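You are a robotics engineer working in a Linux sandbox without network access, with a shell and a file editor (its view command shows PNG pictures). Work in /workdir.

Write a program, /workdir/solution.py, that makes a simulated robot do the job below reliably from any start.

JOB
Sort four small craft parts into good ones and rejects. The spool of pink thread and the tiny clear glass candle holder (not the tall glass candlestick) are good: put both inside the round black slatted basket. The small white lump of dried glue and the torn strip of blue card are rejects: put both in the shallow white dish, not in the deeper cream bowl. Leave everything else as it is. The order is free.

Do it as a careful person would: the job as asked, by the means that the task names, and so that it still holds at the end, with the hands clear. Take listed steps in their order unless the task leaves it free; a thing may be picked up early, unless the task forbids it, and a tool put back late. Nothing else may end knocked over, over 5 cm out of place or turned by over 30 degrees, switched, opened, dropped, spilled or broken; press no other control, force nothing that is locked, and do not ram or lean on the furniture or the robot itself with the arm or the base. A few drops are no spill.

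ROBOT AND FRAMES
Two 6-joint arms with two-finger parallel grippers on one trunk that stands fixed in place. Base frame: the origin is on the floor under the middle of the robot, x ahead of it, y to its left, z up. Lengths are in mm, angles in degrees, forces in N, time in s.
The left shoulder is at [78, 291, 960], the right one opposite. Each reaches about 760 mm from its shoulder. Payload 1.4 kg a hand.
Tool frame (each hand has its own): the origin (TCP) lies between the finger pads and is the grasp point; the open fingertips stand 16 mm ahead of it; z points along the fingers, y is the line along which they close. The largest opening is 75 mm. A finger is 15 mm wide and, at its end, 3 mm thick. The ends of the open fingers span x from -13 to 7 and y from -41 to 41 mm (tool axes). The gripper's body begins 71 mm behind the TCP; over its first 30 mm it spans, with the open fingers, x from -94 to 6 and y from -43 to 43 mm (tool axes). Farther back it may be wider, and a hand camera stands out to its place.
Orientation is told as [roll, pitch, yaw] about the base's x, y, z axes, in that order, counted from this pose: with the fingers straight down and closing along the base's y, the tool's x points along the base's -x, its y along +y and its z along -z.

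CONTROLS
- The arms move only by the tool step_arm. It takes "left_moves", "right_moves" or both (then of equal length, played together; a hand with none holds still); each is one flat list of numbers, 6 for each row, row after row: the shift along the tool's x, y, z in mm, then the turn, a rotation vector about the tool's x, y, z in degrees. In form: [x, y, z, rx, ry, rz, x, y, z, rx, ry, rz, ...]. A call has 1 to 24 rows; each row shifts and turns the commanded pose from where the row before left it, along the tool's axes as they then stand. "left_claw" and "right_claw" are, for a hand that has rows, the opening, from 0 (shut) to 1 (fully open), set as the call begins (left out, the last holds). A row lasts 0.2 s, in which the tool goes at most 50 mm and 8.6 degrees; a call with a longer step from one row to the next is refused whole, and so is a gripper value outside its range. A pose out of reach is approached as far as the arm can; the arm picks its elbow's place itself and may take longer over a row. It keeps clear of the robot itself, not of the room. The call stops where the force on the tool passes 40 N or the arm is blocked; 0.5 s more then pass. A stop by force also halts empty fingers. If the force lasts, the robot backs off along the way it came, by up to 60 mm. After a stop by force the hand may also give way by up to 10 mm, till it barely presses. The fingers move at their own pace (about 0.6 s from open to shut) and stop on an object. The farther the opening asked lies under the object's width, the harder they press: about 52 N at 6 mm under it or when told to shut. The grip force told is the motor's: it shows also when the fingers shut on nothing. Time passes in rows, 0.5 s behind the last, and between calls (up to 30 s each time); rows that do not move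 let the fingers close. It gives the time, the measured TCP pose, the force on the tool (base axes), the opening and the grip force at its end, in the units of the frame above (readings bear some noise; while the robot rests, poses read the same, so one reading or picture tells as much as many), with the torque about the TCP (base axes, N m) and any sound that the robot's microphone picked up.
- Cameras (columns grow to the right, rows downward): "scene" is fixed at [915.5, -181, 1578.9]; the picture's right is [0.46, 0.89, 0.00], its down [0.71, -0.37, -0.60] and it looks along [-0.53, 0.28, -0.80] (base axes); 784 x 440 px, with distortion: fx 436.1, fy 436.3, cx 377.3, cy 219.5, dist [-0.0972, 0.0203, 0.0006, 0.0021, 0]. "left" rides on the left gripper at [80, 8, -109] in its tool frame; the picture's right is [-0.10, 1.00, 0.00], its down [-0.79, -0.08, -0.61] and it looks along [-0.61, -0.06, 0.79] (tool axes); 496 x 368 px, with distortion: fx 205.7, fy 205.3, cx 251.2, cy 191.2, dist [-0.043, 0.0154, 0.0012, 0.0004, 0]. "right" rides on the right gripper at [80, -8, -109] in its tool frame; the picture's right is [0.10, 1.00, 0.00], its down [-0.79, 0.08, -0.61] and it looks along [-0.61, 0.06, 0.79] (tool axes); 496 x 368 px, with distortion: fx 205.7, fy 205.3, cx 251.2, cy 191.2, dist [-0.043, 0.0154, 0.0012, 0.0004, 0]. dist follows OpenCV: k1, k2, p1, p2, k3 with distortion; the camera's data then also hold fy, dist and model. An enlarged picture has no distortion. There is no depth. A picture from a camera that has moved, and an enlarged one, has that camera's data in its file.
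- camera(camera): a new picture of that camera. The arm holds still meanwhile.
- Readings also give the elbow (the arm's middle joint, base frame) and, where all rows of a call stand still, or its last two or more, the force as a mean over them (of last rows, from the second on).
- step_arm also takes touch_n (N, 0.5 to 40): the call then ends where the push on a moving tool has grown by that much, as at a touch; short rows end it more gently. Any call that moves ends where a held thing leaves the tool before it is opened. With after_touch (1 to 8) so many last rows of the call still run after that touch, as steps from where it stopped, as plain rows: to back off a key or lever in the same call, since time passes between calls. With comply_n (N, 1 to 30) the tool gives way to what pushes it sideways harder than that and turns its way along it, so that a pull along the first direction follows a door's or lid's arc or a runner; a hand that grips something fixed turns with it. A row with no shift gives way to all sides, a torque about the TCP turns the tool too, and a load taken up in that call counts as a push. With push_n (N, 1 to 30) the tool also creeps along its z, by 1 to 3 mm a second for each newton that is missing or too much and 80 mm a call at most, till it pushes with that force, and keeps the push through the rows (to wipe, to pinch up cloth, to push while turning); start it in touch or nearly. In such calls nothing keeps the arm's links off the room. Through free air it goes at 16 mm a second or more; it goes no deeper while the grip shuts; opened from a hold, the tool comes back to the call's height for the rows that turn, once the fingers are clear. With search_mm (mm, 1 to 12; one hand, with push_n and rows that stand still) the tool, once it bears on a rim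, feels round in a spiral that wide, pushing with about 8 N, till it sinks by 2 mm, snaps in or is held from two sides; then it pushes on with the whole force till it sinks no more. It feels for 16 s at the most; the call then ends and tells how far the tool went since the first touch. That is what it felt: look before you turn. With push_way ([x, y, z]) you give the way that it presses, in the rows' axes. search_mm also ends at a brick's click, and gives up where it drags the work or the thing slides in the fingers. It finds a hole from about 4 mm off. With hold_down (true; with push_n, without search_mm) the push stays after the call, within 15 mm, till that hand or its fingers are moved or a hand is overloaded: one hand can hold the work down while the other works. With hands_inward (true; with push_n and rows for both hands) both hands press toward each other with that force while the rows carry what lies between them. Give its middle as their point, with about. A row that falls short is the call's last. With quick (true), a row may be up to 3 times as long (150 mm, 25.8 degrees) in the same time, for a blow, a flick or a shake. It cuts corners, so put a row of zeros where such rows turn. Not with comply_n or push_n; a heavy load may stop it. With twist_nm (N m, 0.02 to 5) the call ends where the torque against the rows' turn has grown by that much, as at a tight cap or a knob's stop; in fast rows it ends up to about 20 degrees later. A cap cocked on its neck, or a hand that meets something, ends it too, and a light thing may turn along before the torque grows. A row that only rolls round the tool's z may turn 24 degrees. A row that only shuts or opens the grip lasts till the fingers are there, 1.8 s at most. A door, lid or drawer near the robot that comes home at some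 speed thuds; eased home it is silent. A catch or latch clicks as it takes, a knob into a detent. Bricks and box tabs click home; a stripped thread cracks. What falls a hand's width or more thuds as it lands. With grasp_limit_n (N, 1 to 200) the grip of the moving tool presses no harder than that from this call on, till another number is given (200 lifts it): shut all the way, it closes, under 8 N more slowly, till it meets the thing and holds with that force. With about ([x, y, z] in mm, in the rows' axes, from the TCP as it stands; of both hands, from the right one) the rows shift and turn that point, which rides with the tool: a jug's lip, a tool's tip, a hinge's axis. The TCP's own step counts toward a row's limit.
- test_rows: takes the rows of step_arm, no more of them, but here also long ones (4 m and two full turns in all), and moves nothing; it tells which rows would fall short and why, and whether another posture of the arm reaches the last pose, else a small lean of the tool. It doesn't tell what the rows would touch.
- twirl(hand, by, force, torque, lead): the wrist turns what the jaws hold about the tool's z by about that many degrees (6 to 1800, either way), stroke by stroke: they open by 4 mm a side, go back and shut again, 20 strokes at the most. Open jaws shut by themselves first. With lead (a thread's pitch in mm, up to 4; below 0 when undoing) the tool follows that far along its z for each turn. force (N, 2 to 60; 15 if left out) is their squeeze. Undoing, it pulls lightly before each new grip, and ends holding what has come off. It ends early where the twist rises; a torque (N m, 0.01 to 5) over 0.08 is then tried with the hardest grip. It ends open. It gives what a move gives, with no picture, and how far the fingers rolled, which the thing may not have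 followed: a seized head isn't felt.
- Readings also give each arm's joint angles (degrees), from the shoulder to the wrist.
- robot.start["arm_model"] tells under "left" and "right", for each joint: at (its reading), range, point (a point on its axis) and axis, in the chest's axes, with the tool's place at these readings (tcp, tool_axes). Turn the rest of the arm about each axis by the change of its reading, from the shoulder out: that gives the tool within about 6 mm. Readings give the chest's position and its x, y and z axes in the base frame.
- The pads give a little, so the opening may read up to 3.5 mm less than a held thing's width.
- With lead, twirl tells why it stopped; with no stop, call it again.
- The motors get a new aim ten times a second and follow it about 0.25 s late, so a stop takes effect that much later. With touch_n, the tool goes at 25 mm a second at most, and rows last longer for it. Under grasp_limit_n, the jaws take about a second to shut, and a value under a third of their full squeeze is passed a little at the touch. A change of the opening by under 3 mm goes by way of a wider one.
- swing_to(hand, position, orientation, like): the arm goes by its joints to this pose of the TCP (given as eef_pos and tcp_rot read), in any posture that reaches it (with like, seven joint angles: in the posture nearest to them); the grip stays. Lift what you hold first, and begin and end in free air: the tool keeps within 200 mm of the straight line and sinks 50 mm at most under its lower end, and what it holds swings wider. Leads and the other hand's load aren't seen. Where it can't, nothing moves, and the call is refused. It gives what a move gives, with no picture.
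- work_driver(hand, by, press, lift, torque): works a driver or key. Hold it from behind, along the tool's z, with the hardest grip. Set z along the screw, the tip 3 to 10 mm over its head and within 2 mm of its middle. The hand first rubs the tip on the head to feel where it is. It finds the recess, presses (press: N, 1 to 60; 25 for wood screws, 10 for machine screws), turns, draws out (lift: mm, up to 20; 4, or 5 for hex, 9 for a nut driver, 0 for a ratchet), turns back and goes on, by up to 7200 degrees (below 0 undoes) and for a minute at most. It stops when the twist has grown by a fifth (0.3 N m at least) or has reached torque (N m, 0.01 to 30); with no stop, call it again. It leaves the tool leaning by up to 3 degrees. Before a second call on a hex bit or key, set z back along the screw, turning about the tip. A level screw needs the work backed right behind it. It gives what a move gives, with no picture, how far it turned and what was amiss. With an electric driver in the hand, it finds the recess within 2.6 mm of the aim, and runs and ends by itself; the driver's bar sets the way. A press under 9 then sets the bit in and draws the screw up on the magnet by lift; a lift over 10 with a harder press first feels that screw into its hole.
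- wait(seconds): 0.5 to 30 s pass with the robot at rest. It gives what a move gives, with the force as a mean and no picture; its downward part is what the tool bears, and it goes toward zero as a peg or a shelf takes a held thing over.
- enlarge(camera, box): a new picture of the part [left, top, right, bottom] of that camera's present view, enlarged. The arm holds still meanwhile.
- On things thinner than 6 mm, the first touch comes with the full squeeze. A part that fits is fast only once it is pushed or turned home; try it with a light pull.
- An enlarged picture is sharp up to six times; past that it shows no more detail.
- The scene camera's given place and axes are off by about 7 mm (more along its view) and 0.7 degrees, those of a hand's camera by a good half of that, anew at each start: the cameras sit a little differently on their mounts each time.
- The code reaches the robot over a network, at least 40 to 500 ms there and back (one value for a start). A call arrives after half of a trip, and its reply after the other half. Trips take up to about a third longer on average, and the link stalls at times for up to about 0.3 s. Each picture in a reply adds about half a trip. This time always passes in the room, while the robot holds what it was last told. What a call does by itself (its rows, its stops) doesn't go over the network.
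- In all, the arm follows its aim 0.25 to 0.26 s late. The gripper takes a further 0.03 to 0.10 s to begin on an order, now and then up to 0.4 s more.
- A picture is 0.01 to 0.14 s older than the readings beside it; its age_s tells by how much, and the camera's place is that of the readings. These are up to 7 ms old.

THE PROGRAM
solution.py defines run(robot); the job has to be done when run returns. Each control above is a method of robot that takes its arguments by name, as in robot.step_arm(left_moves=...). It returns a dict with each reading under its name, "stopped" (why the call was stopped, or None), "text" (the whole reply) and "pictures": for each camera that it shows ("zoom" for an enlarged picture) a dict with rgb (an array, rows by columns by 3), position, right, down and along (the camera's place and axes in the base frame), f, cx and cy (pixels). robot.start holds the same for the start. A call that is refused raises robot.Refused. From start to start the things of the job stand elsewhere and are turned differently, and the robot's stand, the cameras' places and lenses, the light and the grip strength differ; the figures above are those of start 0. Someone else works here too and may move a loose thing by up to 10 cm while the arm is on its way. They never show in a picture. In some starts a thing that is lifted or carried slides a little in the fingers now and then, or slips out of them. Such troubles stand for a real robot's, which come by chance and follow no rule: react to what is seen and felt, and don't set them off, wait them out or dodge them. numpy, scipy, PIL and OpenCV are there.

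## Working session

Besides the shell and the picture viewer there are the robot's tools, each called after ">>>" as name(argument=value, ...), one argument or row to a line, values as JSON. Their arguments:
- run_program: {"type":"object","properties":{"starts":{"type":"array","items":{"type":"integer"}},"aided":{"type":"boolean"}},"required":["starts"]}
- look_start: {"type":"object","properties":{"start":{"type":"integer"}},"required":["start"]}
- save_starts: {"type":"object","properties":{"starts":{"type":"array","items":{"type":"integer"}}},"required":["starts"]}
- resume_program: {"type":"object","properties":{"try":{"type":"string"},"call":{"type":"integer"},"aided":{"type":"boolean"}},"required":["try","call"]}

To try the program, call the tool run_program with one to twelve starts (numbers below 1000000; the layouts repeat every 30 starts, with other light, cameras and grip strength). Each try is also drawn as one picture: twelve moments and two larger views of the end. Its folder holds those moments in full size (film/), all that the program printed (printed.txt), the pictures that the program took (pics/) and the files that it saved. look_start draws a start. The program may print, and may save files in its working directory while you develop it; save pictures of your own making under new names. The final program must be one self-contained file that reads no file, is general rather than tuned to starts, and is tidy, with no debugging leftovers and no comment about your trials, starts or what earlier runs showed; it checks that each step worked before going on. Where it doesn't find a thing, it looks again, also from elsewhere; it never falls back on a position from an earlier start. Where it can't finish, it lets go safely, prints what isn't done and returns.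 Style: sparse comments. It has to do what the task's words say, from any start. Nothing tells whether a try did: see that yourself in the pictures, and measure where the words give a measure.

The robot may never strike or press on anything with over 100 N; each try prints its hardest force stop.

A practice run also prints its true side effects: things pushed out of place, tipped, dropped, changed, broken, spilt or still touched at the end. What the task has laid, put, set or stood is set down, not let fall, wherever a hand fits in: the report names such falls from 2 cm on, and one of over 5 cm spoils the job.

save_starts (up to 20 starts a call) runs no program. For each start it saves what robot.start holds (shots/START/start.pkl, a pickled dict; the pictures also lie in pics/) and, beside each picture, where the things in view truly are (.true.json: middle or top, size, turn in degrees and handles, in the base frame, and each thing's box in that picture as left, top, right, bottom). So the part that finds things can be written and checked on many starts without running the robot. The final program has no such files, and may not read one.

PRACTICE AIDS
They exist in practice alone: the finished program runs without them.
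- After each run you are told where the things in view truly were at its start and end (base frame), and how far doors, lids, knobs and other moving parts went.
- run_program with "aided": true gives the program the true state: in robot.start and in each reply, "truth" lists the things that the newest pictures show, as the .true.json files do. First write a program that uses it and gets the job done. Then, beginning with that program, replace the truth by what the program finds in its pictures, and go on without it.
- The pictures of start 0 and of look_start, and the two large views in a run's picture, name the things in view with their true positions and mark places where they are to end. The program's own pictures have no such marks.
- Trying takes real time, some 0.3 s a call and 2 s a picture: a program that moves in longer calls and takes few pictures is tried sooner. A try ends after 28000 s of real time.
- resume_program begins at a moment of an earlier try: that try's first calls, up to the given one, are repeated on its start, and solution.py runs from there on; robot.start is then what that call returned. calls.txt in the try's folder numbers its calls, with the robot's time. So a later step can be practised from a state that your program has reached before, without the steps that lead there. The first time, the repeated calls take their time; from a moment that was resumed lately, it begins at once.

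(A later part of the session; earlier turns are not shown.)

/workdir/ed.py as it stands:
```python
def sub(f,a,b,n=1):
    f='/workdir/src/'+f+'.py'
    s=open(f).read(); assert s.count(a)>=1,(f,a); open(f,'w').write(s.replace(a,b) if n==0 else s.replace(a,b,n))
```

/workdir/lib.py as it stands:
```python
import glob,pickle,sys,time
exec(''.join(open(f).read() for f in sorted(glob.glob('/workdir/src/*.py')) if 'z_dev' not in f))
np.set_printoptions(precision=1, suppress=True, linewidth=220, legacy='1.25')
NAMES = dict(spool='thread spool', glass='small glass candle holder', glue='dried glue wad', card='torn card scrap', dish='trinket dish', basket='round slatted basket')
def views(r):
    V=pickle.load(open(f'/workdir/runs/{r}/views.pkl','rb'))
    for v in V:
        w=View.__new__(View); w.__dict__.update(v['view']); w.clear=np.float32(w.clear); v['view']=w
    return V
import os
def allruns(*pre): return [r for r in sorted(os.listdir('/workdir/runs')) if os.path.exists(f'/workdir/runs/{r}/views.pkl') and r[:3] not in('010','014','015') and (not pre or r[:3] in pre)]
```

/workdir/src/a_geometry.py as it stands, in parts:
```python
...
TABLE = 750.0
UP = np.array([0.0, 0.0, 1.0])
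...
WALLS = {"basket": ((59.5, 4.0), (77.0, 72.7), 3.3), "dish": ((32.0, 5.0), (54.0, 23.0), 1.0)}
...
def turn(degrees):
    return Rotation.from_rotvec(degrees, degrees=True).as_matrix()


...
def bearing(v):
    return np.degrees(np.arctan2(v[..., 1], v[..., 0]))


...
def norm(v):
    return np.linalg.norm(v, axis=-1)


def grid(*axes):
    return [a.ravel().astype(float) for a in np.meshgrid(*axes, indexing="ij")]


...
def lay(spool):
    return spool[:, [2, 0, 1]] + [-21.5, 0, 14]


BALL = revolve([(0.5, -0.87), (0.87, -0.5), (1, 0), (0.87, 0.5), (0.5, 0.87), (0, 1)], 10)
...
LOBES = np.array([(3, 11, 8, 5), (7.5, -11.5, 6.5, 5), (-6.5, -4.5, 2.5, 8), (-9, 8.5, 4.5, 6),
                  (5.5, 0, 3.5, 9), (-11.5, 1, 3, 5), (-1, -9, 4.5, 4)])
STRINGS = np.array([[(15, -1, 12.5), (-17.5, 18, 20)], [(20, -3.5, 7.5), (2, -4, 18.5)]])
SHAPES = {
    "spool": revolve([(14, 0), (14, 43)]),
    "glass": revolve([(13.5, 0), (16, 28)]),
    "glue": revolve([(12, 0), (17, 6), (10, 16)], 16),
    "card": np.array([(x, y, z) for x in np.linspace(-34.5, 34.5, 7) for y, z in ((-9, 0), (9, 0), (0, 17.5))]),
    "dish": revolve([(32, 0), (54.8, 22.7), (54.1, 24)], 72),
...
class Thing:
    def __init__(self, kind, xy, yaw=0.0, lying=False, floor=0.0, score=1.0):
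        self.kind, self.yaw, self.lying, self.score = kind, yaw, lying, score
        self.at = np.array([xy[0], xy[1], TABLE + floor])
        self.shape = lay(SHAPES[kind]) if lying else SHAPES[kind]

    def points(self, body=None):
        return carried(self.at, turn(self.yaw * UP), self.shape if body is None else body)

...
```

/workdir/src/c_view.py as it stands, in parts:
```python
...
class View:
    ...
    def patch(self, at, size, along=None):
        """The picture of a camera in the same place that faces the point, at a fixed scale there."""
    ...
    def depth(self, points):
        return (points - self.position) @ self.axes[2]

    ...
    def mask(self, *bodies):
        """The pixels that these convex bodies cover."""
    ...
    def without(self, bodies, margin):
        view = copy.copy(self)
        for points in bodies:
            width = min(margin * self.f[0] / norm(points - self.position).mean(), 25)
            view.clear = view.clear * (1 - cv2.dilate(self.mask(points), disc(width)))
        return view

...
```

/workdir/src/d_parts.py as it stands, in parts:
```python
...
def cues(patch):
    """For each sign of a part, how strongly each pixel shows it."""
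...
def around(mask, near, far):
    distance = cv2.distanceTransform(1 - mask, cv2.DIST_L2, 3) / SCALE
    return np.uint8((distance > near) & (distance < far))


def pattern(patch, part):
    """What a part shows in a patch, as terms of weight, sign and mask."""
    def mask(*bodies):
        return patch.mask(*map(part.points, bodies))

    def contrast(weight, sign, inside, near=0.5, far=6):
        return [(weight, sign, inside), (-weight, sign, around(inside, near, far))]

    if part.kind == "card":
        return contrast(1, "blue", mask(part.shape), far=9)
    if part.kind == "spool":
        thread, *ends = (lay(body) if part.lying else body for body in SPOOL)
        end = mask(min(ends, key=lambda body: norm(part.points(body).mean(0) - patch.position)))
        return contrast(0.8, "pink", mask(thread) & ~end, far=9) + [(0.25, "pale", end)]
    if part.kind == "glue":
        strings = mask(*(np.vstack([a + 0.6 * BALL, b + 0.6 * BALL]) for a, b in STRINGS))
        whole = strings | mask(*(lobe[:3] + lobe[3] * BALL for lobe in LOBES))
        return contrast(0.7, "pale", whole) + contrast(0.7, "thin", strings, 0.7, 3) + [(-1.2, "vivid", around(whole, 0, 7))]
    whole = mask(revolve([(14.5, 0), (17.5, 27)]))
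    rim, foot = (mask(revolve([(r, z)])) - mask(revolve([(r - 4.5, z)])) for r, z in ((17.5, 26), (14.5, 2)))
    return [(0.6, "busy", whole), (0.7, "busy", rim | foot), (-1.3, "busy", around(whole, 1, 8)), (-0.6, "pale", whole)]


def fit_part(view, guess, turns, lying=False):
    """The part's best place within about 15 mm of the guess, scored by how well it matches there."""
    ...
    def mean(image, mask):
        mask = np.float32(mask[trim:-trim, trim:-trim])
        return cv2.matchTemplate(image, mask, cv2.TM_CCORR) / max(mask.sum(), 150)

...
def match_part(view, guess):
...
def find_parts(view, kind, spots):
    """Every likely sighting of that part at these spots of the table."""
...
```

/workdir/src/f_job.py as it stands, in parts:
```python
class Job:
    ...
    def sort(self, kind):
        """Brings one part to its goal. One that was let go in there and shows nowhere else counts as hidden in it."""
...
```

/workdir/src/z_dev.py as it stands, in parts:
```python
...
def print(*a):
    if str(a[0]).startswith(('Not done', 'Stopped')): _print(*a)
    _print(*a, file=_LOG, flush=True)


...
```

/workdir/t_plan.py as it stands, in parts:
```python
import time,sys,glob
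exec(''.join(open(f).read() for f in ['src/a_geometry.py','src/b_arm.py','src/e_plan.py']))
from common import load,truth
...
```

View /workdir/o.png

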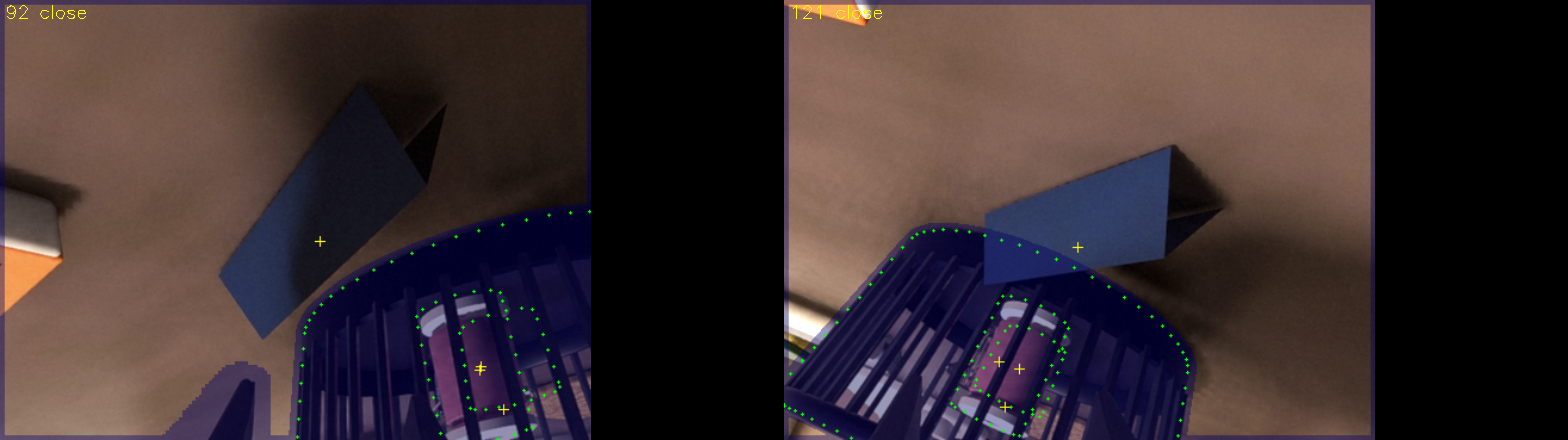

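```bash
cd /workdir && awk '/PICK card/{n++} /PICK glue/{exit} n>=1' runs/024_start223/dev.txt | tail -16 | cut -c1-170; awk '/PICK glue/{n++} n>=1' runs/024_start265/dev.txt | grep -A9 -m1 "fall" | cut -c1-170;  grep -h "steer" runs/024*/dev.txt | python3 -c "
import sys,re,numpy as np
R=np.array([[float(x) for x in re.findall(r'-?\d+\.?\d*',l.split('miss')[1])] for l in sys.stdin])
print(len(R)); print('miss z pct',np.percentile(R[:,2],[0,2,10,50,90,100])); print('miss xy',np.percentile(np.hypot(R[:,0],R[:,1]),[50,90,98,100])); print('room',np.sort(R[:,-1])[:25])"
```

```text
  shut    #94 tips -0.3 cmd [ -2.9  -1.5 -11.6] F [-1.8 -1.   5.4] gap 16.6 5.8 obj(tool) [ 1.7 -1.4  7.6] z 759.0 tilt 0
  picked  #96 tips 42.8 cmd [4.3 2.2 7.1] F [ 0.5 -0.5 -3.1] gap 15.9 2.5 obj(tool) [ 2.3 -2.2  9.4] z 800.0 tilt 1
  fall 9 [-10.   -3.8 -77.6  11.1   0. ]
  look #98 ['dish'] twist [-2.2 -1.9  2.3] shift [ 1.6 -0.1  0. ] mounts 4
  fall 9 [-11.4  -3.  -80.9  10.2   0. ]
    steer #100 miss [ 0.2 -0.4  0.2] z 69 cmd [-0.   0.7 -4.9] F [-5.2 -5.2  1.2] room 40.9
    steer #101 miss [ 0.   0.7 -0.7] z 49 cmd [-0.1 -0.  -4.3] F [-7.8 -7.2  0.1] room 24.9
  NUDGE trinket dish [ 0. -1.  0.] yaw 0.0 tilt 0 call 103
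  STOP call 103 stopped in row 3 (right hand): the held thing left the tool; the commanded pose is now the measured one
    steer #103 miss [1.8 2.4 6.7] z 32 cmd [0. 0. 0.] F [-0.3 -0.3  1.1] room 21.9
  ! heldup [0] #103 tips 20.8 cmd [0. 0. 0.] F [-0.3 -0.3  1.1] gap 9.2 11.2 obj(tool) [ 4.3  0.3 17.1] z 772.0 tilt 3
  ! notlowered #103 tips 20.8 cmd [0. 0. 0.] F [-0.3 -0.3  1.1] gap 9.2 11.2 obj(tool) [ 4.3  0.3 17.1] z 772.0 tilt 3
  NUDGE trinket dish [1. 0. 0.] yaw 0.0 tilt 0 call 104
  STOP call 104 stopped in row 2 (right hand): the held thing left the tool; the commanded pose is now the measured one
  ! putback #104 tips 31.6 cmd [0. 0. 0.] F [-7.  -5.2 -1.1] gap 0.7 0.0 obj(tool) [ 7.6 -5.  28.7] z 769.0 tilt 5
  inside card card 0.58 at [492.  96.] yaw 143 err [-0.3  1.3] eyaw -1
  fall 6 [  1.3  25.1 -65.9  21.9   0.5]
  look #141 ['basket', 'dish'] twist [ 0.9 -0.7 -2.2] shift [-4.   3.1  2.2] mounts 4
  fall 7 [  1.2  24.9 -66.5  22.9   1. ]
    steer #143 miss [1.9 1.  2.7] z 74 cmd [-2.3 -0.5 -8.8] F [-1.3 -3.1  0.7] room 42.5
    steer #144 miss [ 0.3 -0.1  1.3] z 54 cmd [ -2.6  -0.4 -10.1] F [-6.7 -6.9  2.1] room 25.1
    steer #146 miss [0.8 0.4 2.1] z 46 cmd [ -3.3  -0.8 -12.2] F [1.1 1.2 2.1] room 19.7
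  NUDGE trinket dish [-1.  0.  0.] yaw -1.0 tilt 0 call 147
    steer #147 miss [ 1.   1.  -0.6] z 34 cmd [ -4.3  -1.8 -11.6] F [ 5.1  5.4 -0.1] room 9.1
  lowered #148 tips 9.8 cmd [ -4.3  -1.8 -11.6] F [ 5.1  5.4 -0.1] gap 36.6 14.8 obj(tool) [4.8 1.4 9.5] z 774.0 tilt 17
  MOVED dried glue wad [529.0, 137.0, 774.0] [539.0, 131.0, 764.0] call 149
188
miss z pct [-22.1   -12.912  -5.78    0.6     7.39   18.9  ]
miss xy [1.31900344 3.17867222 5.13288727 6.10327781]
room [ 0.7  3.7  3.8  4.   6.2  6.5  7.2  7.5  7.6  8.3  8.3  9.1  9.2  9.6
  9.8 10.2 10.2 10.3 10.5 10.5 10.7 11.1 11.2 11.2 11.6]
```

```bash
cd /workdir && awk '/PICK card/{n++} /PICK glue/{exit} n>=1' runs/024_start265/dev.txt | sed -n 7,13p | cut -c1-170; grep -h "landed" runs/02[34]*/dev.txt | sed 's/.*tips/tips/; s/gap.*//' | tr -d '[]' | awk '{printf "(%s c%s F%s) ", $2,$6,$10}'; echo;  grep -h "steer" runs/024*/dev.txt | tr -d '[]' | awk '$6<-6{printf "(miss %s z%s) ", $6,$8}'; awk '/PICK card/{n++} n==2' runs/024_start204/dev.txt | head -13 | cut -c1-170
```

```text
  spot card 0.78 at [567.   6.] yaw 43 err [-0.5  0.3] eyaw -1 (close 0.78)
  plan tilt 29 yaw 6 roll 11 gap 42 r 592 skew 0
  landed  #91 tips 4.7 cmd [ -3.   -2.6 -18.7] F [1.5 1.1 3.2] gap 41.9 0.0 obj(tool) [ 2.2 -1.4 13.8] z 759.0 tilt 0
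  landed  #97 tips 10.6 cmd [-0.7 -3.1 -8.3] F [4.9 3.2 1.1] gap 41.9 0.1 obj(tool) [ 4.4 -0.1 19.6] z 759.0 tilt 0
  down    #98 tips 5.7 cmd [-0.7 -2.6 -3.3] F [-3.1 -1.4  0.8] gap 22.9 0.1 obj(tool) [ 1.6  0.2 15.4] z 759.0 tilt 0
  shut    #99 tips 9.8 cmd [-3.3 -4.7 -7.4] F [6.1 3.8 1.8] gap 10.8 3.9 obj(tool) [ 4.4 -0.8 18.7] z 759.0 tilt 0
  picked  #101 tips 47.5 cmd [ 2.6  1.2 12.3] F [ 1.2  0.  -1.8] gap 10.8 4.9 obj(tool) [ 6.2 -0.6 19.4] z 795.0 tilt 0
(0.4 c-11.5 F3.6) (-0.1 c-11.3 F4.2) (1.9 c-12. F2.4) (0.1 c-10.4 F2.2) (-1.4 c-10.3 F3.7) (2.1 c-12.3 F2.9) (1.5 c-9.7 F3.8) (6.9 c-15. F3.5) (1.8 c-12.7 F3.6) (-3.5 c-12.1 F2.7) (-1.1 c-13.6 F4.4) (0.9 c-10.1 F3.2) (0.6 c-12.8 F5.4) (-0.3 c-11.9 F7.6) (4.2 c-17.8 F6.) (0.6 c-8.1 F5.5) (1.9 c-12.3 F3.6) (2.3 c-14.9 F4.4) (1.1 c-11.9 F2.2) (0.8 c-11.6 F2.4) (2.1 c-12.7 F1.6) (7.0 c-24.9 F6.) (7.3 c-9. F1.6) (-0.5 c-11.4 F6.4) (3.7 c-12. F4.7) (2.6 c-11.3 F5.7) (1.3 c-12. F3.9) (-2.0 c-12. F4.4) (-1.9 c-12.5 F4.2) (-1.5 c-11.7 F4.6) (-1.2 c-10.2 F4.5) (0.4 c-11.3 F5.2) (0.6 c-12.2 F4.7) (1.4 c-10.9 F3.2) (1.9 c-7.3 F5.4) (1.7 c-9. F6.) (5.6 c-18. F8.4) (5.6 c-11.5 F5.4) (2.1 c-12.9 F3.5) (2.2 c-7.2 F4.8) (3.4 c-13.4 F3.9) (3.6 c-10. F3.5) (0.4 c-8.2 F2.4) (3.0 c-14.4 F3.5) (4.7 c-18.7 F3.2) (10.6 c-8.3 F1.1) (4.1 c-16.4 F5.) (4.5 c-10.2 F2.8) 
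(miss -6.5 z100) (miss -8.1 z91) (miss -16.5 z134) (miss -7.3 z71) (miss -20.7 z109) (miss -7.3 z83) (miss -11.2 z77) (miss -12.6 z106) (miss -13.8 z44) (miss -22.1 z135) (miss -6.2 z54) (miss -9.3 z80) (miss -7.5 z60) (miss -10.6 z137) (miss -8.4 z56) (miss -9.8 z51) (miss -11.9 z53) (miss -8.2 z105) (miss -9.5 z106) PICK card 172.7 card 0.64 at [634. -42.] yaw 14 err [-2.  -0.8] eyaw -2
  plan tilt 44 yaw -3 roll -3 gap 42 r 629 skew 6
  look #100 ['basket', 'dish'] twist [ 0.5 -3.  -1.1] shift [-8.5  2.   6.9] mounts 4
  spot card 0.73 at [637. -44.] yaw 17 err [ 0.3 -2.9] eyaw 1 (close 0.73)
  plan tilt 44 yaw -5 roll -5 gap 42 r 631 skew 0
  look #104 ['basket', 'dish'] twist [ 0.4 -2.6 -1.1] shift [-7.2  0.2  7.6] mounts 4
  spot card 0.64 at [637. -45.] yaw 17 err [ 0.8 -3.7] eyaw 1 (close 0.64)
  plan tilt 44 yaw -5 roll -5 gap 42 r 631 skew 0
  landed  #108 tips 0.8 cmd [ -4.2   1.  -11.6] F [-3.2 -1.6  2.4] gap 41.9 0.0 obj(tool) [ 0.7  3.3 10.8] z 759.0 tilt 0
  down    #109 tips 0.8 cmd [ -6.5   0.1 -11.5] F [-0.8 -0.8  3.4] gap 23.8 0.0 obj(tool) [2.4 3.2 9. ] z 759.0 tilt 0
  MOVED torn card scrap [662.0, -47.0, 759.0] [666.0, -44.0, 759.0] call 110
  shut    #110 tips 6.5 cmd [-12.1  -2.4 -16.9] F [-1.9 -1.   2.4] gap 11.5 1.5 obj(tool) [ 7.7  4.1 11.5] z 759.0 tilt 0
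  picked  #112 tips 41.1 cmd [ 1.8  2.7 15.2] F [ 3.5  1.6 -0.5] gap 7.4 3.4 obj(tool) [12.9  5.4 14.3] z 788.0 tilt 1
```

```bash
cd /workdir && cat > e.py <<'EOF'
from ed import sub
sub('a_geometry','self.shape = lay(SHAPES[kind]) if lying else SHAPES[kind]','self.shape = lay(SHAPES[kind]) if lying and kind == "spool" else SHAPES[kind]')
sub('d_parts','''        strings = mask(*(np.vstack([a + 0.6 * BALL, b + 0.6 * BALL]) for a, b in STRINGS))
        whole = strings | mask(*(lobe[:3] + lobe[3] * BALL for lobe in LOBES))
        return contrast(0.7, "pale", whole) + contrast(0.7, "thin", strings, 0.7, 3) + [(-1.2, "vivid", around(whole, 0, 7))]
''','''        lobes = [lobe[:3] + lobe[3] * BALL for lobe in LOBES]
        if part.lying:
            whole = mask(*(lobe * [1, -1, -1] + 14 * UP for lobe in lobes))
            terms = contrast(0.9, "pale", whole)
        else:
            strings = mask(*(np.vstack([a + 0.6 * BALL, b + 0.6 * BALL]) for a, b in STRINGS))
            whole = strings | mask(*lobes)
            terms = contrast(0.7, "pale", whole) + contrast(0.7, "thin", strings, 0.7, 3)
        return terms + [(-1.2, "vivid", around(whole, 0, 7))]
''')
EOF
python3 e.py; cat > t_flip.py <<'EOF'
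from lib import *
from multiprocessing import Pool
cv2.setNumThreads(1)
x,y=grid(np.arange(150,950,4),np.arange(-500,450,4)); S=np.column_stack([x,y,TABLE+0*x])
d=S-[60,-300,TABLE]; S=S[(norm(d)>250)&(norm(d)<780)&(bearing(d)>-10)&(bearing(d)<80)]
def one(r):
    out=[];seen=set()
    for i,v in enumerate(views(r)):
        w=v['view']
        if v['held'] or v['tag']=='inside' or v['tag']=='hand' and i%3: continue
        if v['tag']=='close' and v['args']!=('glue',): continue
        if v['tag']=='sight' and v['call']>12 and r!='024_start204' and i%4: continue
        for k in WALLS:
            t=v['truth'].get(NAMES[k])
            if t: w=w.without([Thing(k,t['centre']+v['offset']).points()],3)
        t=v['truth'].get(NAMES['glue']); c=t['centre']+v['offset'] if t else np.zeros(3)
        for p in find_parts(w,'glue',S):
            q=fit_part(w,p,np.arange(0,360,10),True)
            near=min(((norm((q.at-T['centre']-v['offset'])[:2]),n) for n,T in v['truth'].items() if 'centre' in T))
            out.append((norm((p.at-c)[:2])<22,t['tilt'] if t else 0,p.score,q.score,v['tag'],r,v['call'],near[1] if near[0]<40 else '?',q.yaw,(q.at-c)[:2]))
    return out
R=sum(Pool(2).map(one,allruns('022','023','024')),[])
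np.set_printoptions(precision=2)
up=[x for x in R if x[0] and x[1]<90]; print('upright',len(up),'flip-up',np.sort([x[3]-x[2] for x in up])[::-1][:20])
for x in [x for x in R if x[0] and x[1]>90][:12]: print('flipped %.2f %.2f'%x[2:4],x[4],x[6],x[8],x[9].round())
for x in sorted([x for x in R if not x[0]],key=lambda x:-x[3])[:14]: print('false %.2f %.2f'%x[2:4],*x[4:8])
print('false upright',np.sort([x[2] for x in R if not x[0]])[::-1][:10])
EOF
time python3 t_flip.py
```

```text
upright 163 flip-up [ 0.1   0.09  0.   -0.01 -0.01 -0.05 -0.05 -0.07 -0.07 -0.08 -0.08 -0.09 -0.09 -0.09 -0.1  -0.11 -0.12 -0.12 -0.12 -0.12]
flipped 0.58 0.67 sight 197 240 [-6.  1.]
flipped 0.59 0.74 hand 205 150 [-5. -4.]
flipped 0.60 0.67 sight 217 240 [-6.  1.]
flipped 0.58 0.74 hand 225 150 [-4. -4.]
flipped 0.60 0.67 sight 237 240 [-6.  1.]
flipped 0.58 0.75 hand 245 150 [-5. -4.]
false 0.47 0.65 sight 022_start22 5 ?
false 0.47 0.65 sight 022_start22 5 ?
false 0.48 0.62 sight 022_start15 4 ?
false 0.48 0.62 sight 022_start15 105 ?
false 0.46 0.62 sight 022_start15 5 ?
false 0.45 0.62 sight 024_start250 314 eraser
false 0.45 0.61 sight 024_start250 215 eraser
false 0.45 0.61 sight 024_start265 6 eraser
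false 0.47 0.61 sight 024_start265 4 eraser
false 0.46 0.61 sight 024_start265 7 eraser
false 0.41 0.61 hand 024_start265 170 eraser
false 0.45 0.60 sight 024_start228 3 thread spool
false 0.45 0.60 sight 023_start228 3 thread spool
false 0.42 0.60 sight 024_start250 3 eraser
false upright [0.72 0.67 0.67 0.67 0.67 0.67 0.58 0.57 0.57 0.56]
real	3m15.628s
user	5m49.818s
sys	0m7.023s
```

```bash
cd /workdir && cat > t.py <<'EOF'
from lib import *
from scipy.optimize import minimize
P=[]
for v in views('024_start204'):
    t=v['truth'].get(NAMES['glue'])
    if t and v['tag'] in('sight','hand') and 190<v['call']<212:
        w=v['view']; c=t['centre']+v['offset']; p=w.patch(c,110)
        if p.clear.mean()<.5 or w.depth(c)<40: continue
        q=match_part(w,Thing('glue',c)); c=np.append(q.at[:2],TABLE+7); p=w.patch(c,110)
        P.append((p,cues(p)['pale'],c,v['call']))
print([x[3] for x in P])
def masks(p,c,R):
    return p.mask(*(c+(l[:3]-[0,0,5])@R.T+l[3]*BALL for l in LOBES))
def score(R,show=False):
    s=[];T=[]
    for p,pale,c,_ in P:
        m=masks(p,c,R); tr=12
        k=np.float32(m)/m.sum(); a=np.float32(around(m,.5,6)); k-=a/a.sum()
        r=cv2.matchTemplate(pale,k[tr:-tr,tr:-tr],cv2.TM_CCORR); _,b,_,wh=cv2.minMaxLoc(r); s.append(b)
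        if show:
            im=p.rgb[...,::-1].copy(); cv2.drawContours(im,cv2.findContours(m,0,1)[0],-1,(0,255,0),1,offset=(wh[0]-tr,wh[1]-tr)); T.append(cv2.resize(im,None,fx=1.6,fy=1.6))
    return (s,np.hstack(T)) if show else np.mean(s)
C=Rotation.random(2500,random_state=0); C=[r.as_matrix() for r in C if r.as_matrix()[2,2]<-0.4]
sc=np.array([score(R) for R in C]); rows=[]
for i in np.argsort(-sc)[:5]:
    o=minimize(lambda x:-score(turn(x)@C[i]),np.zeros(3),method='Nelder-Mead',options=dict(initial_simplex=np.vstack([np.zeros(3),8*np.eye(3)]),maxfev=80))
    R=turn(o.x)@C[i]; s,im=score(R,True); rows.append(im)
    print(np.round(s,2).tolist(),'ZYX',Rotation.from_matrix(R).as_euler('ZYX',degrees=True),'ZXY',Rotation.from_matrix(R).as_euler('ZXY',degrees=True))
cv2.imwrite('o.png',np.vstack(rows))
EOF
time python3 t.py
```

```text
[197, 201, 203, 205]Traceback (most recent call last):
  File "/workdir/t.py", line 24, in <module>
    sc=np.array([score(R) for R in C]); rows=[]
                 ~~~~~^^^
  File "/workdir/t.py", line 19, in score
    r=cv2.matchTemplate(pale,k[tr:-tr,tr:-tr],cv2.TM_CCORR); _,b,_,wh=cv2.minMaxLoc(r); s.append(b)
cv2.error: OpenCV(4.12.0) /io/opencv/modules/imgproc/src/templmatch.cpp:1168: error: (-215:Assertion failed) (depth == CV_8U || depth == CV_32F) && type == _templ.type() && _img.dims() <= 2 in function 'matchTemplate'


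real	0m1.552s
user	0m1.587s
sys	0m0.101s
```

```bash
cd /workdir && wc -l src/*.py && cat src/a_geometry.py src/b_arm.py
```

```text
  162 src/a_geometry.py
  167 src/b_arm.py
  232 src/c_view.py
   39 src/d_find.py
  149 src/d_parts.py
  115 src/e_plan.py
  319 src/f_job.py
  135 src/z_dev.py
 1318 total
"""Sorts four craft parts: spool and candle holder into the basket, glue lump and card into the dish."""
import copy

import cv2
import numpy as np
from scipy.optimize import least_squares
from scipy.spatial.transform import Rotation

TABLE = 750.0
UP = np.array([0.0, 0.0, 1.0])
DOWN = np.diag([-1.0, 1.0, -1.0])

GOALS = {"glass": "basket", "spool": "basket", "card": "dish", "glue": "dish"}
SIGNS = {"glass": "busy", "spool": "pink", "card": "blue", "glue": "pale"}
LEAST_SCORE = {"glass": 0.52, "spool": 0.6, "card": 0.62, "glue": 0.69}
SHADED_SCORE = {"glass": 0.5, "spool": 0.4, "card": 0.4, "glue": 0.4}
LEAST_AREA = {"glass": 200, "spool": 130, "card": 300, "glue": 350}
OPENING = {"spool": 54, "glass": 56, "card": 42, "glue": 64}
SQUEEZE = {"spool": 18, "glass": 18, "card": 3, "glue": 14}
WIDTH = {"spool": (21, 46), "glass": (22, 38), "card": (6, 21), "glue": (26, 46)}
REACH = {"part": 780, "dish": 750, "basket": 850}
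HIGH_LOOK, LOW_LOOK = 70, 34

# Grip height on the part and its place ahead of the TCP, each for a near and a far goal.
GRIP_AT = {"spool": ((32, 40), (2, 4)), "glass": ((23, 28), (2, 7)), "card": ((5, 5), (11, 11)), "glue": ((5, 5), (10, 10))}

# Container walls as (radius, height) of foot and rim, and their half thickness.
WALLS = {"basket": ((59.5, 4.0), (77.0, 72.7), 3.3), "dish": ((32.0, 5.0), (54.0, 23.0), 1.0)}

UPPER_ARM, FOREARM, WRIST, HAND, HAND_OFFSET, SHOULDER_OFFSET = 264.0, 252.2, 73.8, 166.7, 44.0, 20.0
ELBOW_ZERO = 13.8
FULL_GAP = 75.0
CAMERA = np.array([80.0, -8.0, -109.0])
TRUNK_FRONT, TRUNK_TOP = 196.0, 880.0
SCALE = 1.5


def turn(degrees):
    return Rotation.from_rotvec(degrees, degrees=True).as_matrix()


def rotvec(matrix):
    return Rotation.from_matrix(matrix).as_rotvec(degrees=True)


def attitude(heading, tilt, lean=0.0):
    """Tool axes with the fingers tilted from straight down toward the heading, and leant to its left."""
    angles = np.stack(np.broadcast_arrays(heading, lean, -np.asarray(tilt)), -1)
    return Rotation.from_euler("ZXY", angles, degrees=True).as_matrix() @ DOWN


def level(degrees):
    a = np.radians(degrees)
    return np.stack([np.cos(a), np.sin(a), 0 * a], -1)


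def bearing(v):
    return np.degrees(np.arctan2(v[..., 1], v[..., 0]))


def wrap(angle, period=360):
    return (angle + period / 2) % period - period / 2


def norm(v):
    return np.linalg.norm(v, axis=-1)


def grid(*axes):
    return [a.ravel().astype(float) for a in np.meshgrid(*axes, indexing="ij")]


def alike(a, b):
    return norm(a[0] - b[0]) < 20 and norm(rotvec(a[1] @ b[1].T)) < 14


def carried(p, R, points):
    return p[..., None, :] + points @ np.swapaxes(R, -1, -2)


def revolve(profile, n=24):
    return np.vstack([r * level(np.arange(n) * 360 / n) + z * UP for r, z in profile])


def lay(spool):
    return spool[:, [2, 0, 1]] + [-21.5, 0, 14]


BALL = revolve([(0.5, -0.87), (0.87, -0.5), (1, 0), (0.87, 0.5), (0.5, 0.87), (0, 1)], 10)
SPOOL = [revolve([(r, low), (r, high)]) for r, low, high in ((12.5, 4, 39), (14, 0, 4), (14, 39, 43))]

# The glue lump as balls (x, y, z, radius) and strings; it is gripped securely only across its y.
LOBES = np.array([(3, 11, 8, 5), (7.5, -11.5, 6.5, 5), (-6.5, -4.5, 2.5, 8), (-9, 8.5, 4.5, 6),
                  (5.5, 0, 3.5, 9), (-11.5, 1, 3, 5), (-1, -9, 4.5, 4)])
STRINGS = np.array([[(15, -1, 12.5), (-17.5, 18, 20)], [(20, -3.5, 7.5), (2, -4, 18.5)]])

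SHAPES = {
    "spool": revolve([(14, 0), (14, 43)]),
    "glass": revolve([(13.5, 0), (16, 28)]),
    "glue": revolve([(12, 0), (17, 6), (10, 16)], 16),
    "card": np.array([(x, y, z) for x in np.linspace(-34.5, 34.5, 7) for y, z in ((-9, 0), (9, 0), (0, 17.5))]),
    "dish": revolve([(32, 0), (54.8, 22.7), (54.1, 24)], 72),
    "basket": revolve([(59.2, 0), (60.4, 12.5), (76.8, 68.2), (77.3, 70.2), (76.3, 72.4), (74.3, 73.2)], 72),
}


class Thing:
    def __init__(self, kind, xy, yaw=0.0, lying=False, floor=0.0, score=1.0):
        self.kind, self.yaw, self.lying, self.score = kind, yaw, lying, score
        self.at = np.array([xy[0], xy[1], TABLE + floor])
        self.shape = lay(SHAPES[kind]) if lying and kind == "spool" else SHAPES[kind]

    def points(self, body=None):
        return carried(self.at, turn(self.yaw * UP), self.shape if body is None else body)

    def holds(self, other):
        return norm((other.at - self.at)[:2]) < WALLS[self.kind][1][0] - 6

    def surface(self, points):
        """Height of a container's inside under the points."""
        (r0, z0), (r1, z1), thickness = WALLS[self.kind]
        return TABLE + np.interp(norm((points - self.at)[..., :2]) + 2 * thickness, [r0, r1], [z0, z1])

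    def distance(self, points):
        d = points - self.at
        if self.kind in WALLS:
            (r0, z0), (r1, z1), thickness = WALLS[self.kind]
            r, z = np.hypot(d[..., 0], d[..., 1]) - r0, d[..., 2] - z0
            t = np.clip((r * (r1 - r0) + z * (z1 - z0)) / ((r1 - r0) ** 2 + (z1 - z0) ** 2), 0, 1)
            wall = np.hypot(r - t * (r1 - r0), z - t * (z1 - z0))
            beneath = (z < z1 - z0) & (z * (r1 - r0) < r * (z1 - z0)) & (r > 0)
            return np.where(beneath, np.maximum(r - (r1 - r0), -wall), wall) - thickness
        length, radius, height = self.shape.max(0)
        along = np.maximum(np.abs(d @ level(self.yaw)) - (length - radius), 0)
        beside, over = np.hypot(along, d @ level(self.yaw + 90)) - radius, d[..., 2] - height
        return np.where(np.minimum(beside, over) > 0, np.hypot(beside, over), np.maximum(beside, over))


def finger_points(gap, side):
    points = []
    for s in np.arange(0, 73, 4.8):
        back = max(-5 - 1.15 * s, -94)
        for x in np.linspace(7, back, 2 + int(s // 25)):
            for y in (0, np.interp(s, [0, 26, 56, 72], [3, 7.5, 20, 26])):
                points.append((x, side * (gap / 2 + y), 16 - s))
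    return np.array(points)


def body_points(gap):
    return np.column_stack(grid([-94, -45, 7], np.linspace(-1, 1, 7) * max(43, gap / 2 + 26), [-56, -72, -90]))


def hand_points(gap):
    camera = np.column_stack(grid([73, 85, 97], [-18, 2], [-129, -117, -104]))
    stalk = np.column_stack(grid(np.arange(-10, 75, 12), [-8], [-114]))
    wrist = revolve([(32, -120), (36, -170)], 8) - [HAND_OFFSET, 0, 0]
    return np.vstack([finger_points(gap, -1), finger_points(gap, 1), body_points(gap), camera, stalk, wrist])


def clearance(points, obstacles):
    gaps = [thing.distance(points).min(-1) for thing in obstacles]
    return np.min(gaps + [np.full(points.shape[:-2], 1e3)], axis=0)


class Arm:
    """One arm. Poses are given in the frame of the map; `shift` and `twist` lead there from the readings."""

    def __init__(self, robot, side):
        self.robot, self.side, self.state = robot, side, robot.start
        foot = robot.start["arm_model"][side]["point"][0]
        self.base = np.array(robot.start["chest position"]) + [foot[0], foot[1], 0]
        self.shift, self.twist = np.zeros(3), np.zeros(3)
        self.aim = self.reading()

    def reading(self):
        R = Rotation.from_euler("xyz", self.state[self.side + "_tcp_rot"], degrees=True).as_matrix()
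        return np.array(self.state[self.side + "_eef_pos"], float), R @ DOWN

    def pose(self):
        p, R = self.reading()
        return p + self.shift, turn(self.twist) @ R

    @property
    def gap(self):
        return self.state[self.side + "_finger_gap"]

    def as_read(self, p, R):
        return p - self.shift, turn(-self.twist) @ R

    def joints(self, p, R):
        """Swing, shoulder, elbow bend, wrist tilt, yaw and roll for a pose as read, and the arm's stretch."""
        x, y, z = R[..., 0], R[..., 1], R[..., 2]
        w = p - HAND_OFFSET * x - HAND * z - self.base
        swing = bearing(w)
        out, left = level(swing), level(swing + 90)
        tilt = np.arctan2((z * out).sum(-1), -z[..., 2])
        yaw = np.arcsin(np.clip((z * left).sum(-1), -1, 1))
        back = -np.cos(tilt)[..., None] * out - np.sin(tilt)[..., None] * UP
        roll = np.arctan2((y * back).sum(-1), (x * back).sum(-1))
        r = norm(w[..., :2]) - SHOULDER_OFFSET - WRIST * np.sin(tilt)
        h = w[..., 2] + WRIST * np.cos(tilt)
        stretch = np.hypot(r, h)
        bend = np.arccos(np.clip((stretch ** 2 - UPPER_ARM ** 2 - FOREARM ** 2) / (2 * UPPER_ARM * FOREARM), -1, 1))
        shoulder = np.arctan2(r, h) - np.arctan2(FOREARM * np.sin(bend), UPPER_ARM + FOREARM * np.cos(bend))
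        return np.stack([swing, *np.degrees([shoulder, bend, tilt, yaw, roll])], -1), stretch

    def forward(self, q):
        swing, shoulder, bend, tilt, yaw, roll = q
        a, b, c = np.radians([shoulder, shoulder + bend, 180 - tilt])
        r = SHOULDER_OFFSET + UPPER_ARM * np.sin(a) + FOREARM * np.sin(b) + WRIST * np.sin(c)
        h = UPPER_ARM * np.cos(a) + FOREARM * np.cos(b) + WRIST * np.cos(c)
        R = Rotation.from_euler("ZYX", [swing, -tilt, yaw], degrees=True).as_matrix() @ turn(roll * UP) @ DOWN
        return self.base + r * level(swing) + h * UP + R @ [HAND_OFFSET, 0, HAND], R

    def reaches(self, p, R, slack=3.0):
        p, R = self.as_read(p, R)
        q, stretch = self.joints(p, R)
        pitch = 180 - ELBOW_ZERO - q[..., 1] - q[..., 2] - q[..., 3]
        camera = p + R @ CAMERA
        off_trunk = np.maximum(camera[..., 0] - TRUNK_FRONT, camera[..., 2] - TRUNK_TOP) > 2 * slack
        return ((stretch < 515.5 - slack) & (q[..., 2] < 150) & (np.abs(pitch) < 87 - slack)
                & (np.abs(q[..., 4]) < 80) & (np.abs(q[..., 5]) < 117 - slack) & off_trunk)

    def above(self, p, R, height):
        """The pose so much higher, tilted outward as far as the reach demands."""
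        p = p + height * UP
        axis = level(bearing(p - self.base) - 90)
        for extra in np.arange(0, 40, 1.5):
            if self.reaches(p, turn(extra * axis) @ R):
                return p, turn(extra * axis) @ R
        while not self.reaches(p, R) and norm((p - self.base)[:2]) > 300:
            p = p - 5 * level(bearing(p - self.base))
        return p, R

    @staticmethod
    def line(start, end, pace):
        (p0, R0), (p1, R1) = start, end
        w = rotvec(R1 @ R0.T)
        n = int(max(norm(p1 - p0) / pace, norm(w) / 6)) + 1
        return [(p0 + (p1 - p0) * t, turn(w * t) @ R0) for t in np.arange(1, n + 1) / n]

    def arc(self, start, end, pace):
        q0, q1 = (self.joints(*self.as_read(*pose))[0] for pose in (start, end))
        n = int(1.3 * len(self.line(start, end, pace))) + 1
        poses = [self.forward(q0 + (q1 - q0) * t) for t in np.arange(1, n + 1) / n]
        return [(p + self.shift, turn(self.twist) @ R) for p, R in poses]

    def step(self, poses, **options):
        """One call through the poses as read; false where it ended early."""
        rows = []
        for (p0, R0), (p1, R1) in zip([self.aim] + poses, poses):
            rows += [*(R0.T @ (p1 - p0)), *rotvec(R0.T @ R1)]
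        self.state = self.robot.step_arm(**{self.side + "_moves": [float(v) for v in rows]}, **options)
        ended = bool(self.state["stopped"]) or "out of reach" in self.state["text"]
        self.aim = self.reading() if ended or norm(poses[-1][0] - self.reading()[0]) > 35 else poses[-1]
        return not ended

    def play(self, path, **options):
        poses = [self.aim]
        for pose in path:
            poses += self.line(poses[-1], self.as_read(*pose), 45)
        return all(self.step(poses[i:i + 24], **options) for i in range(1, len(poses), 24))

    def commanded(self):
        return self.aim[0] + self.shift, turn(self.twist) @ self.aim[1]

    def move(self, p, R, pace=20, **options):
        return self.play(self.line(self.commanded(), (p, R), pace), **options)

    def steer(self, p, R, pace=8):
        """Moves to the pose, allowing for the way the soft joints trail their command at present."""
        now, aim = self.pose(), self.commanded()
        lag, twist = aim[0] - now[0], rotvec(aim[1] @ now[1].T)
        target = p + lag * min(1, 22 / (norm(lag) + 1e-6)), turn(twist * min(1, 2 / (norm(twist) + 1e-6))) @ R
        for _ in range(20):
            if not self.reaches(*target, slack=0):
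                target = target[0] - level(bearing(p - self.base)), target[1]
        return self.move(*target, pace=pace)

    def descend(self, p, R, heights):
        """Comes down to the pose in stages; false if the hand is held up."""
        for height in heights:
            stage, tolerance = self.above(p, R, height), 2 if height == heights[-1] else 7
            for _ in range(2):
                if not self.steer(*stage):
                    return False
                miss = self.pose()[0] - stage[0]
                if max(norm(miss[:2]), miss[2]) < tolerance:
                    break
            if miss[2] > 9:
                return False
        return True

    def land(self):
        """Lowers the fingertips until the table stops them; gives how much higher it is than mapped."""
        p, R = self.commanded()
        for depth in range(4, 33, 4):
            before = self.pose()[0][2]
            self.move(p - depth * UP, R, pace=4)
            now = self.pose()[0][2]
            if before - now < 1.5 and now - (p[2] - depth) > 7:
                break
        return carried(*self.pose(), hand_points(self.gap))[:, 2].min() - TABLE - 1

    def narrow(self, gap, force):
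        """Narrows the landed fingertips to the gap, lifting them off the table if it holds them back."""
        self.grip(gap, 7, grasp_limit_n=force)
        if self.gap > gap + 1.5:
            top = self.pose()[0][2] + 2.5
            for _ in range(9):
                if self.gap > gap + 1.5 and self.pose()[0][2] < top:
                    p, R = self.commanded()
                    self.move(p + 3.5 * UP, R, pace=2)
            self.land()

    def grip(self, gap, rows=1, **options):
        self.step([self.aim] * rows, **{self.side + "_claw": float(np.clip(gap / FULL_GAP, 0, 1))}, **options)

    def rest(self):
        self.step([self.aim])

    def tucked(self, swing=None):
        swing = self.joints(*self.reading())[0][0] if swing is None else swing
        return self.base + 195 * level(swing) + 35 * UP, attitude(swing, 5)

    def park(self):
        """Folds the arm and swings it out to the side, clear of the table and of the scene camera's view."""
        folded, aside = self.tucked(), self.tucked(85 * np.sign(self.base[1]))
        self.play(self.arc(self.commanded(), folded, 35) + self.arc(folded, aside, 35))
```

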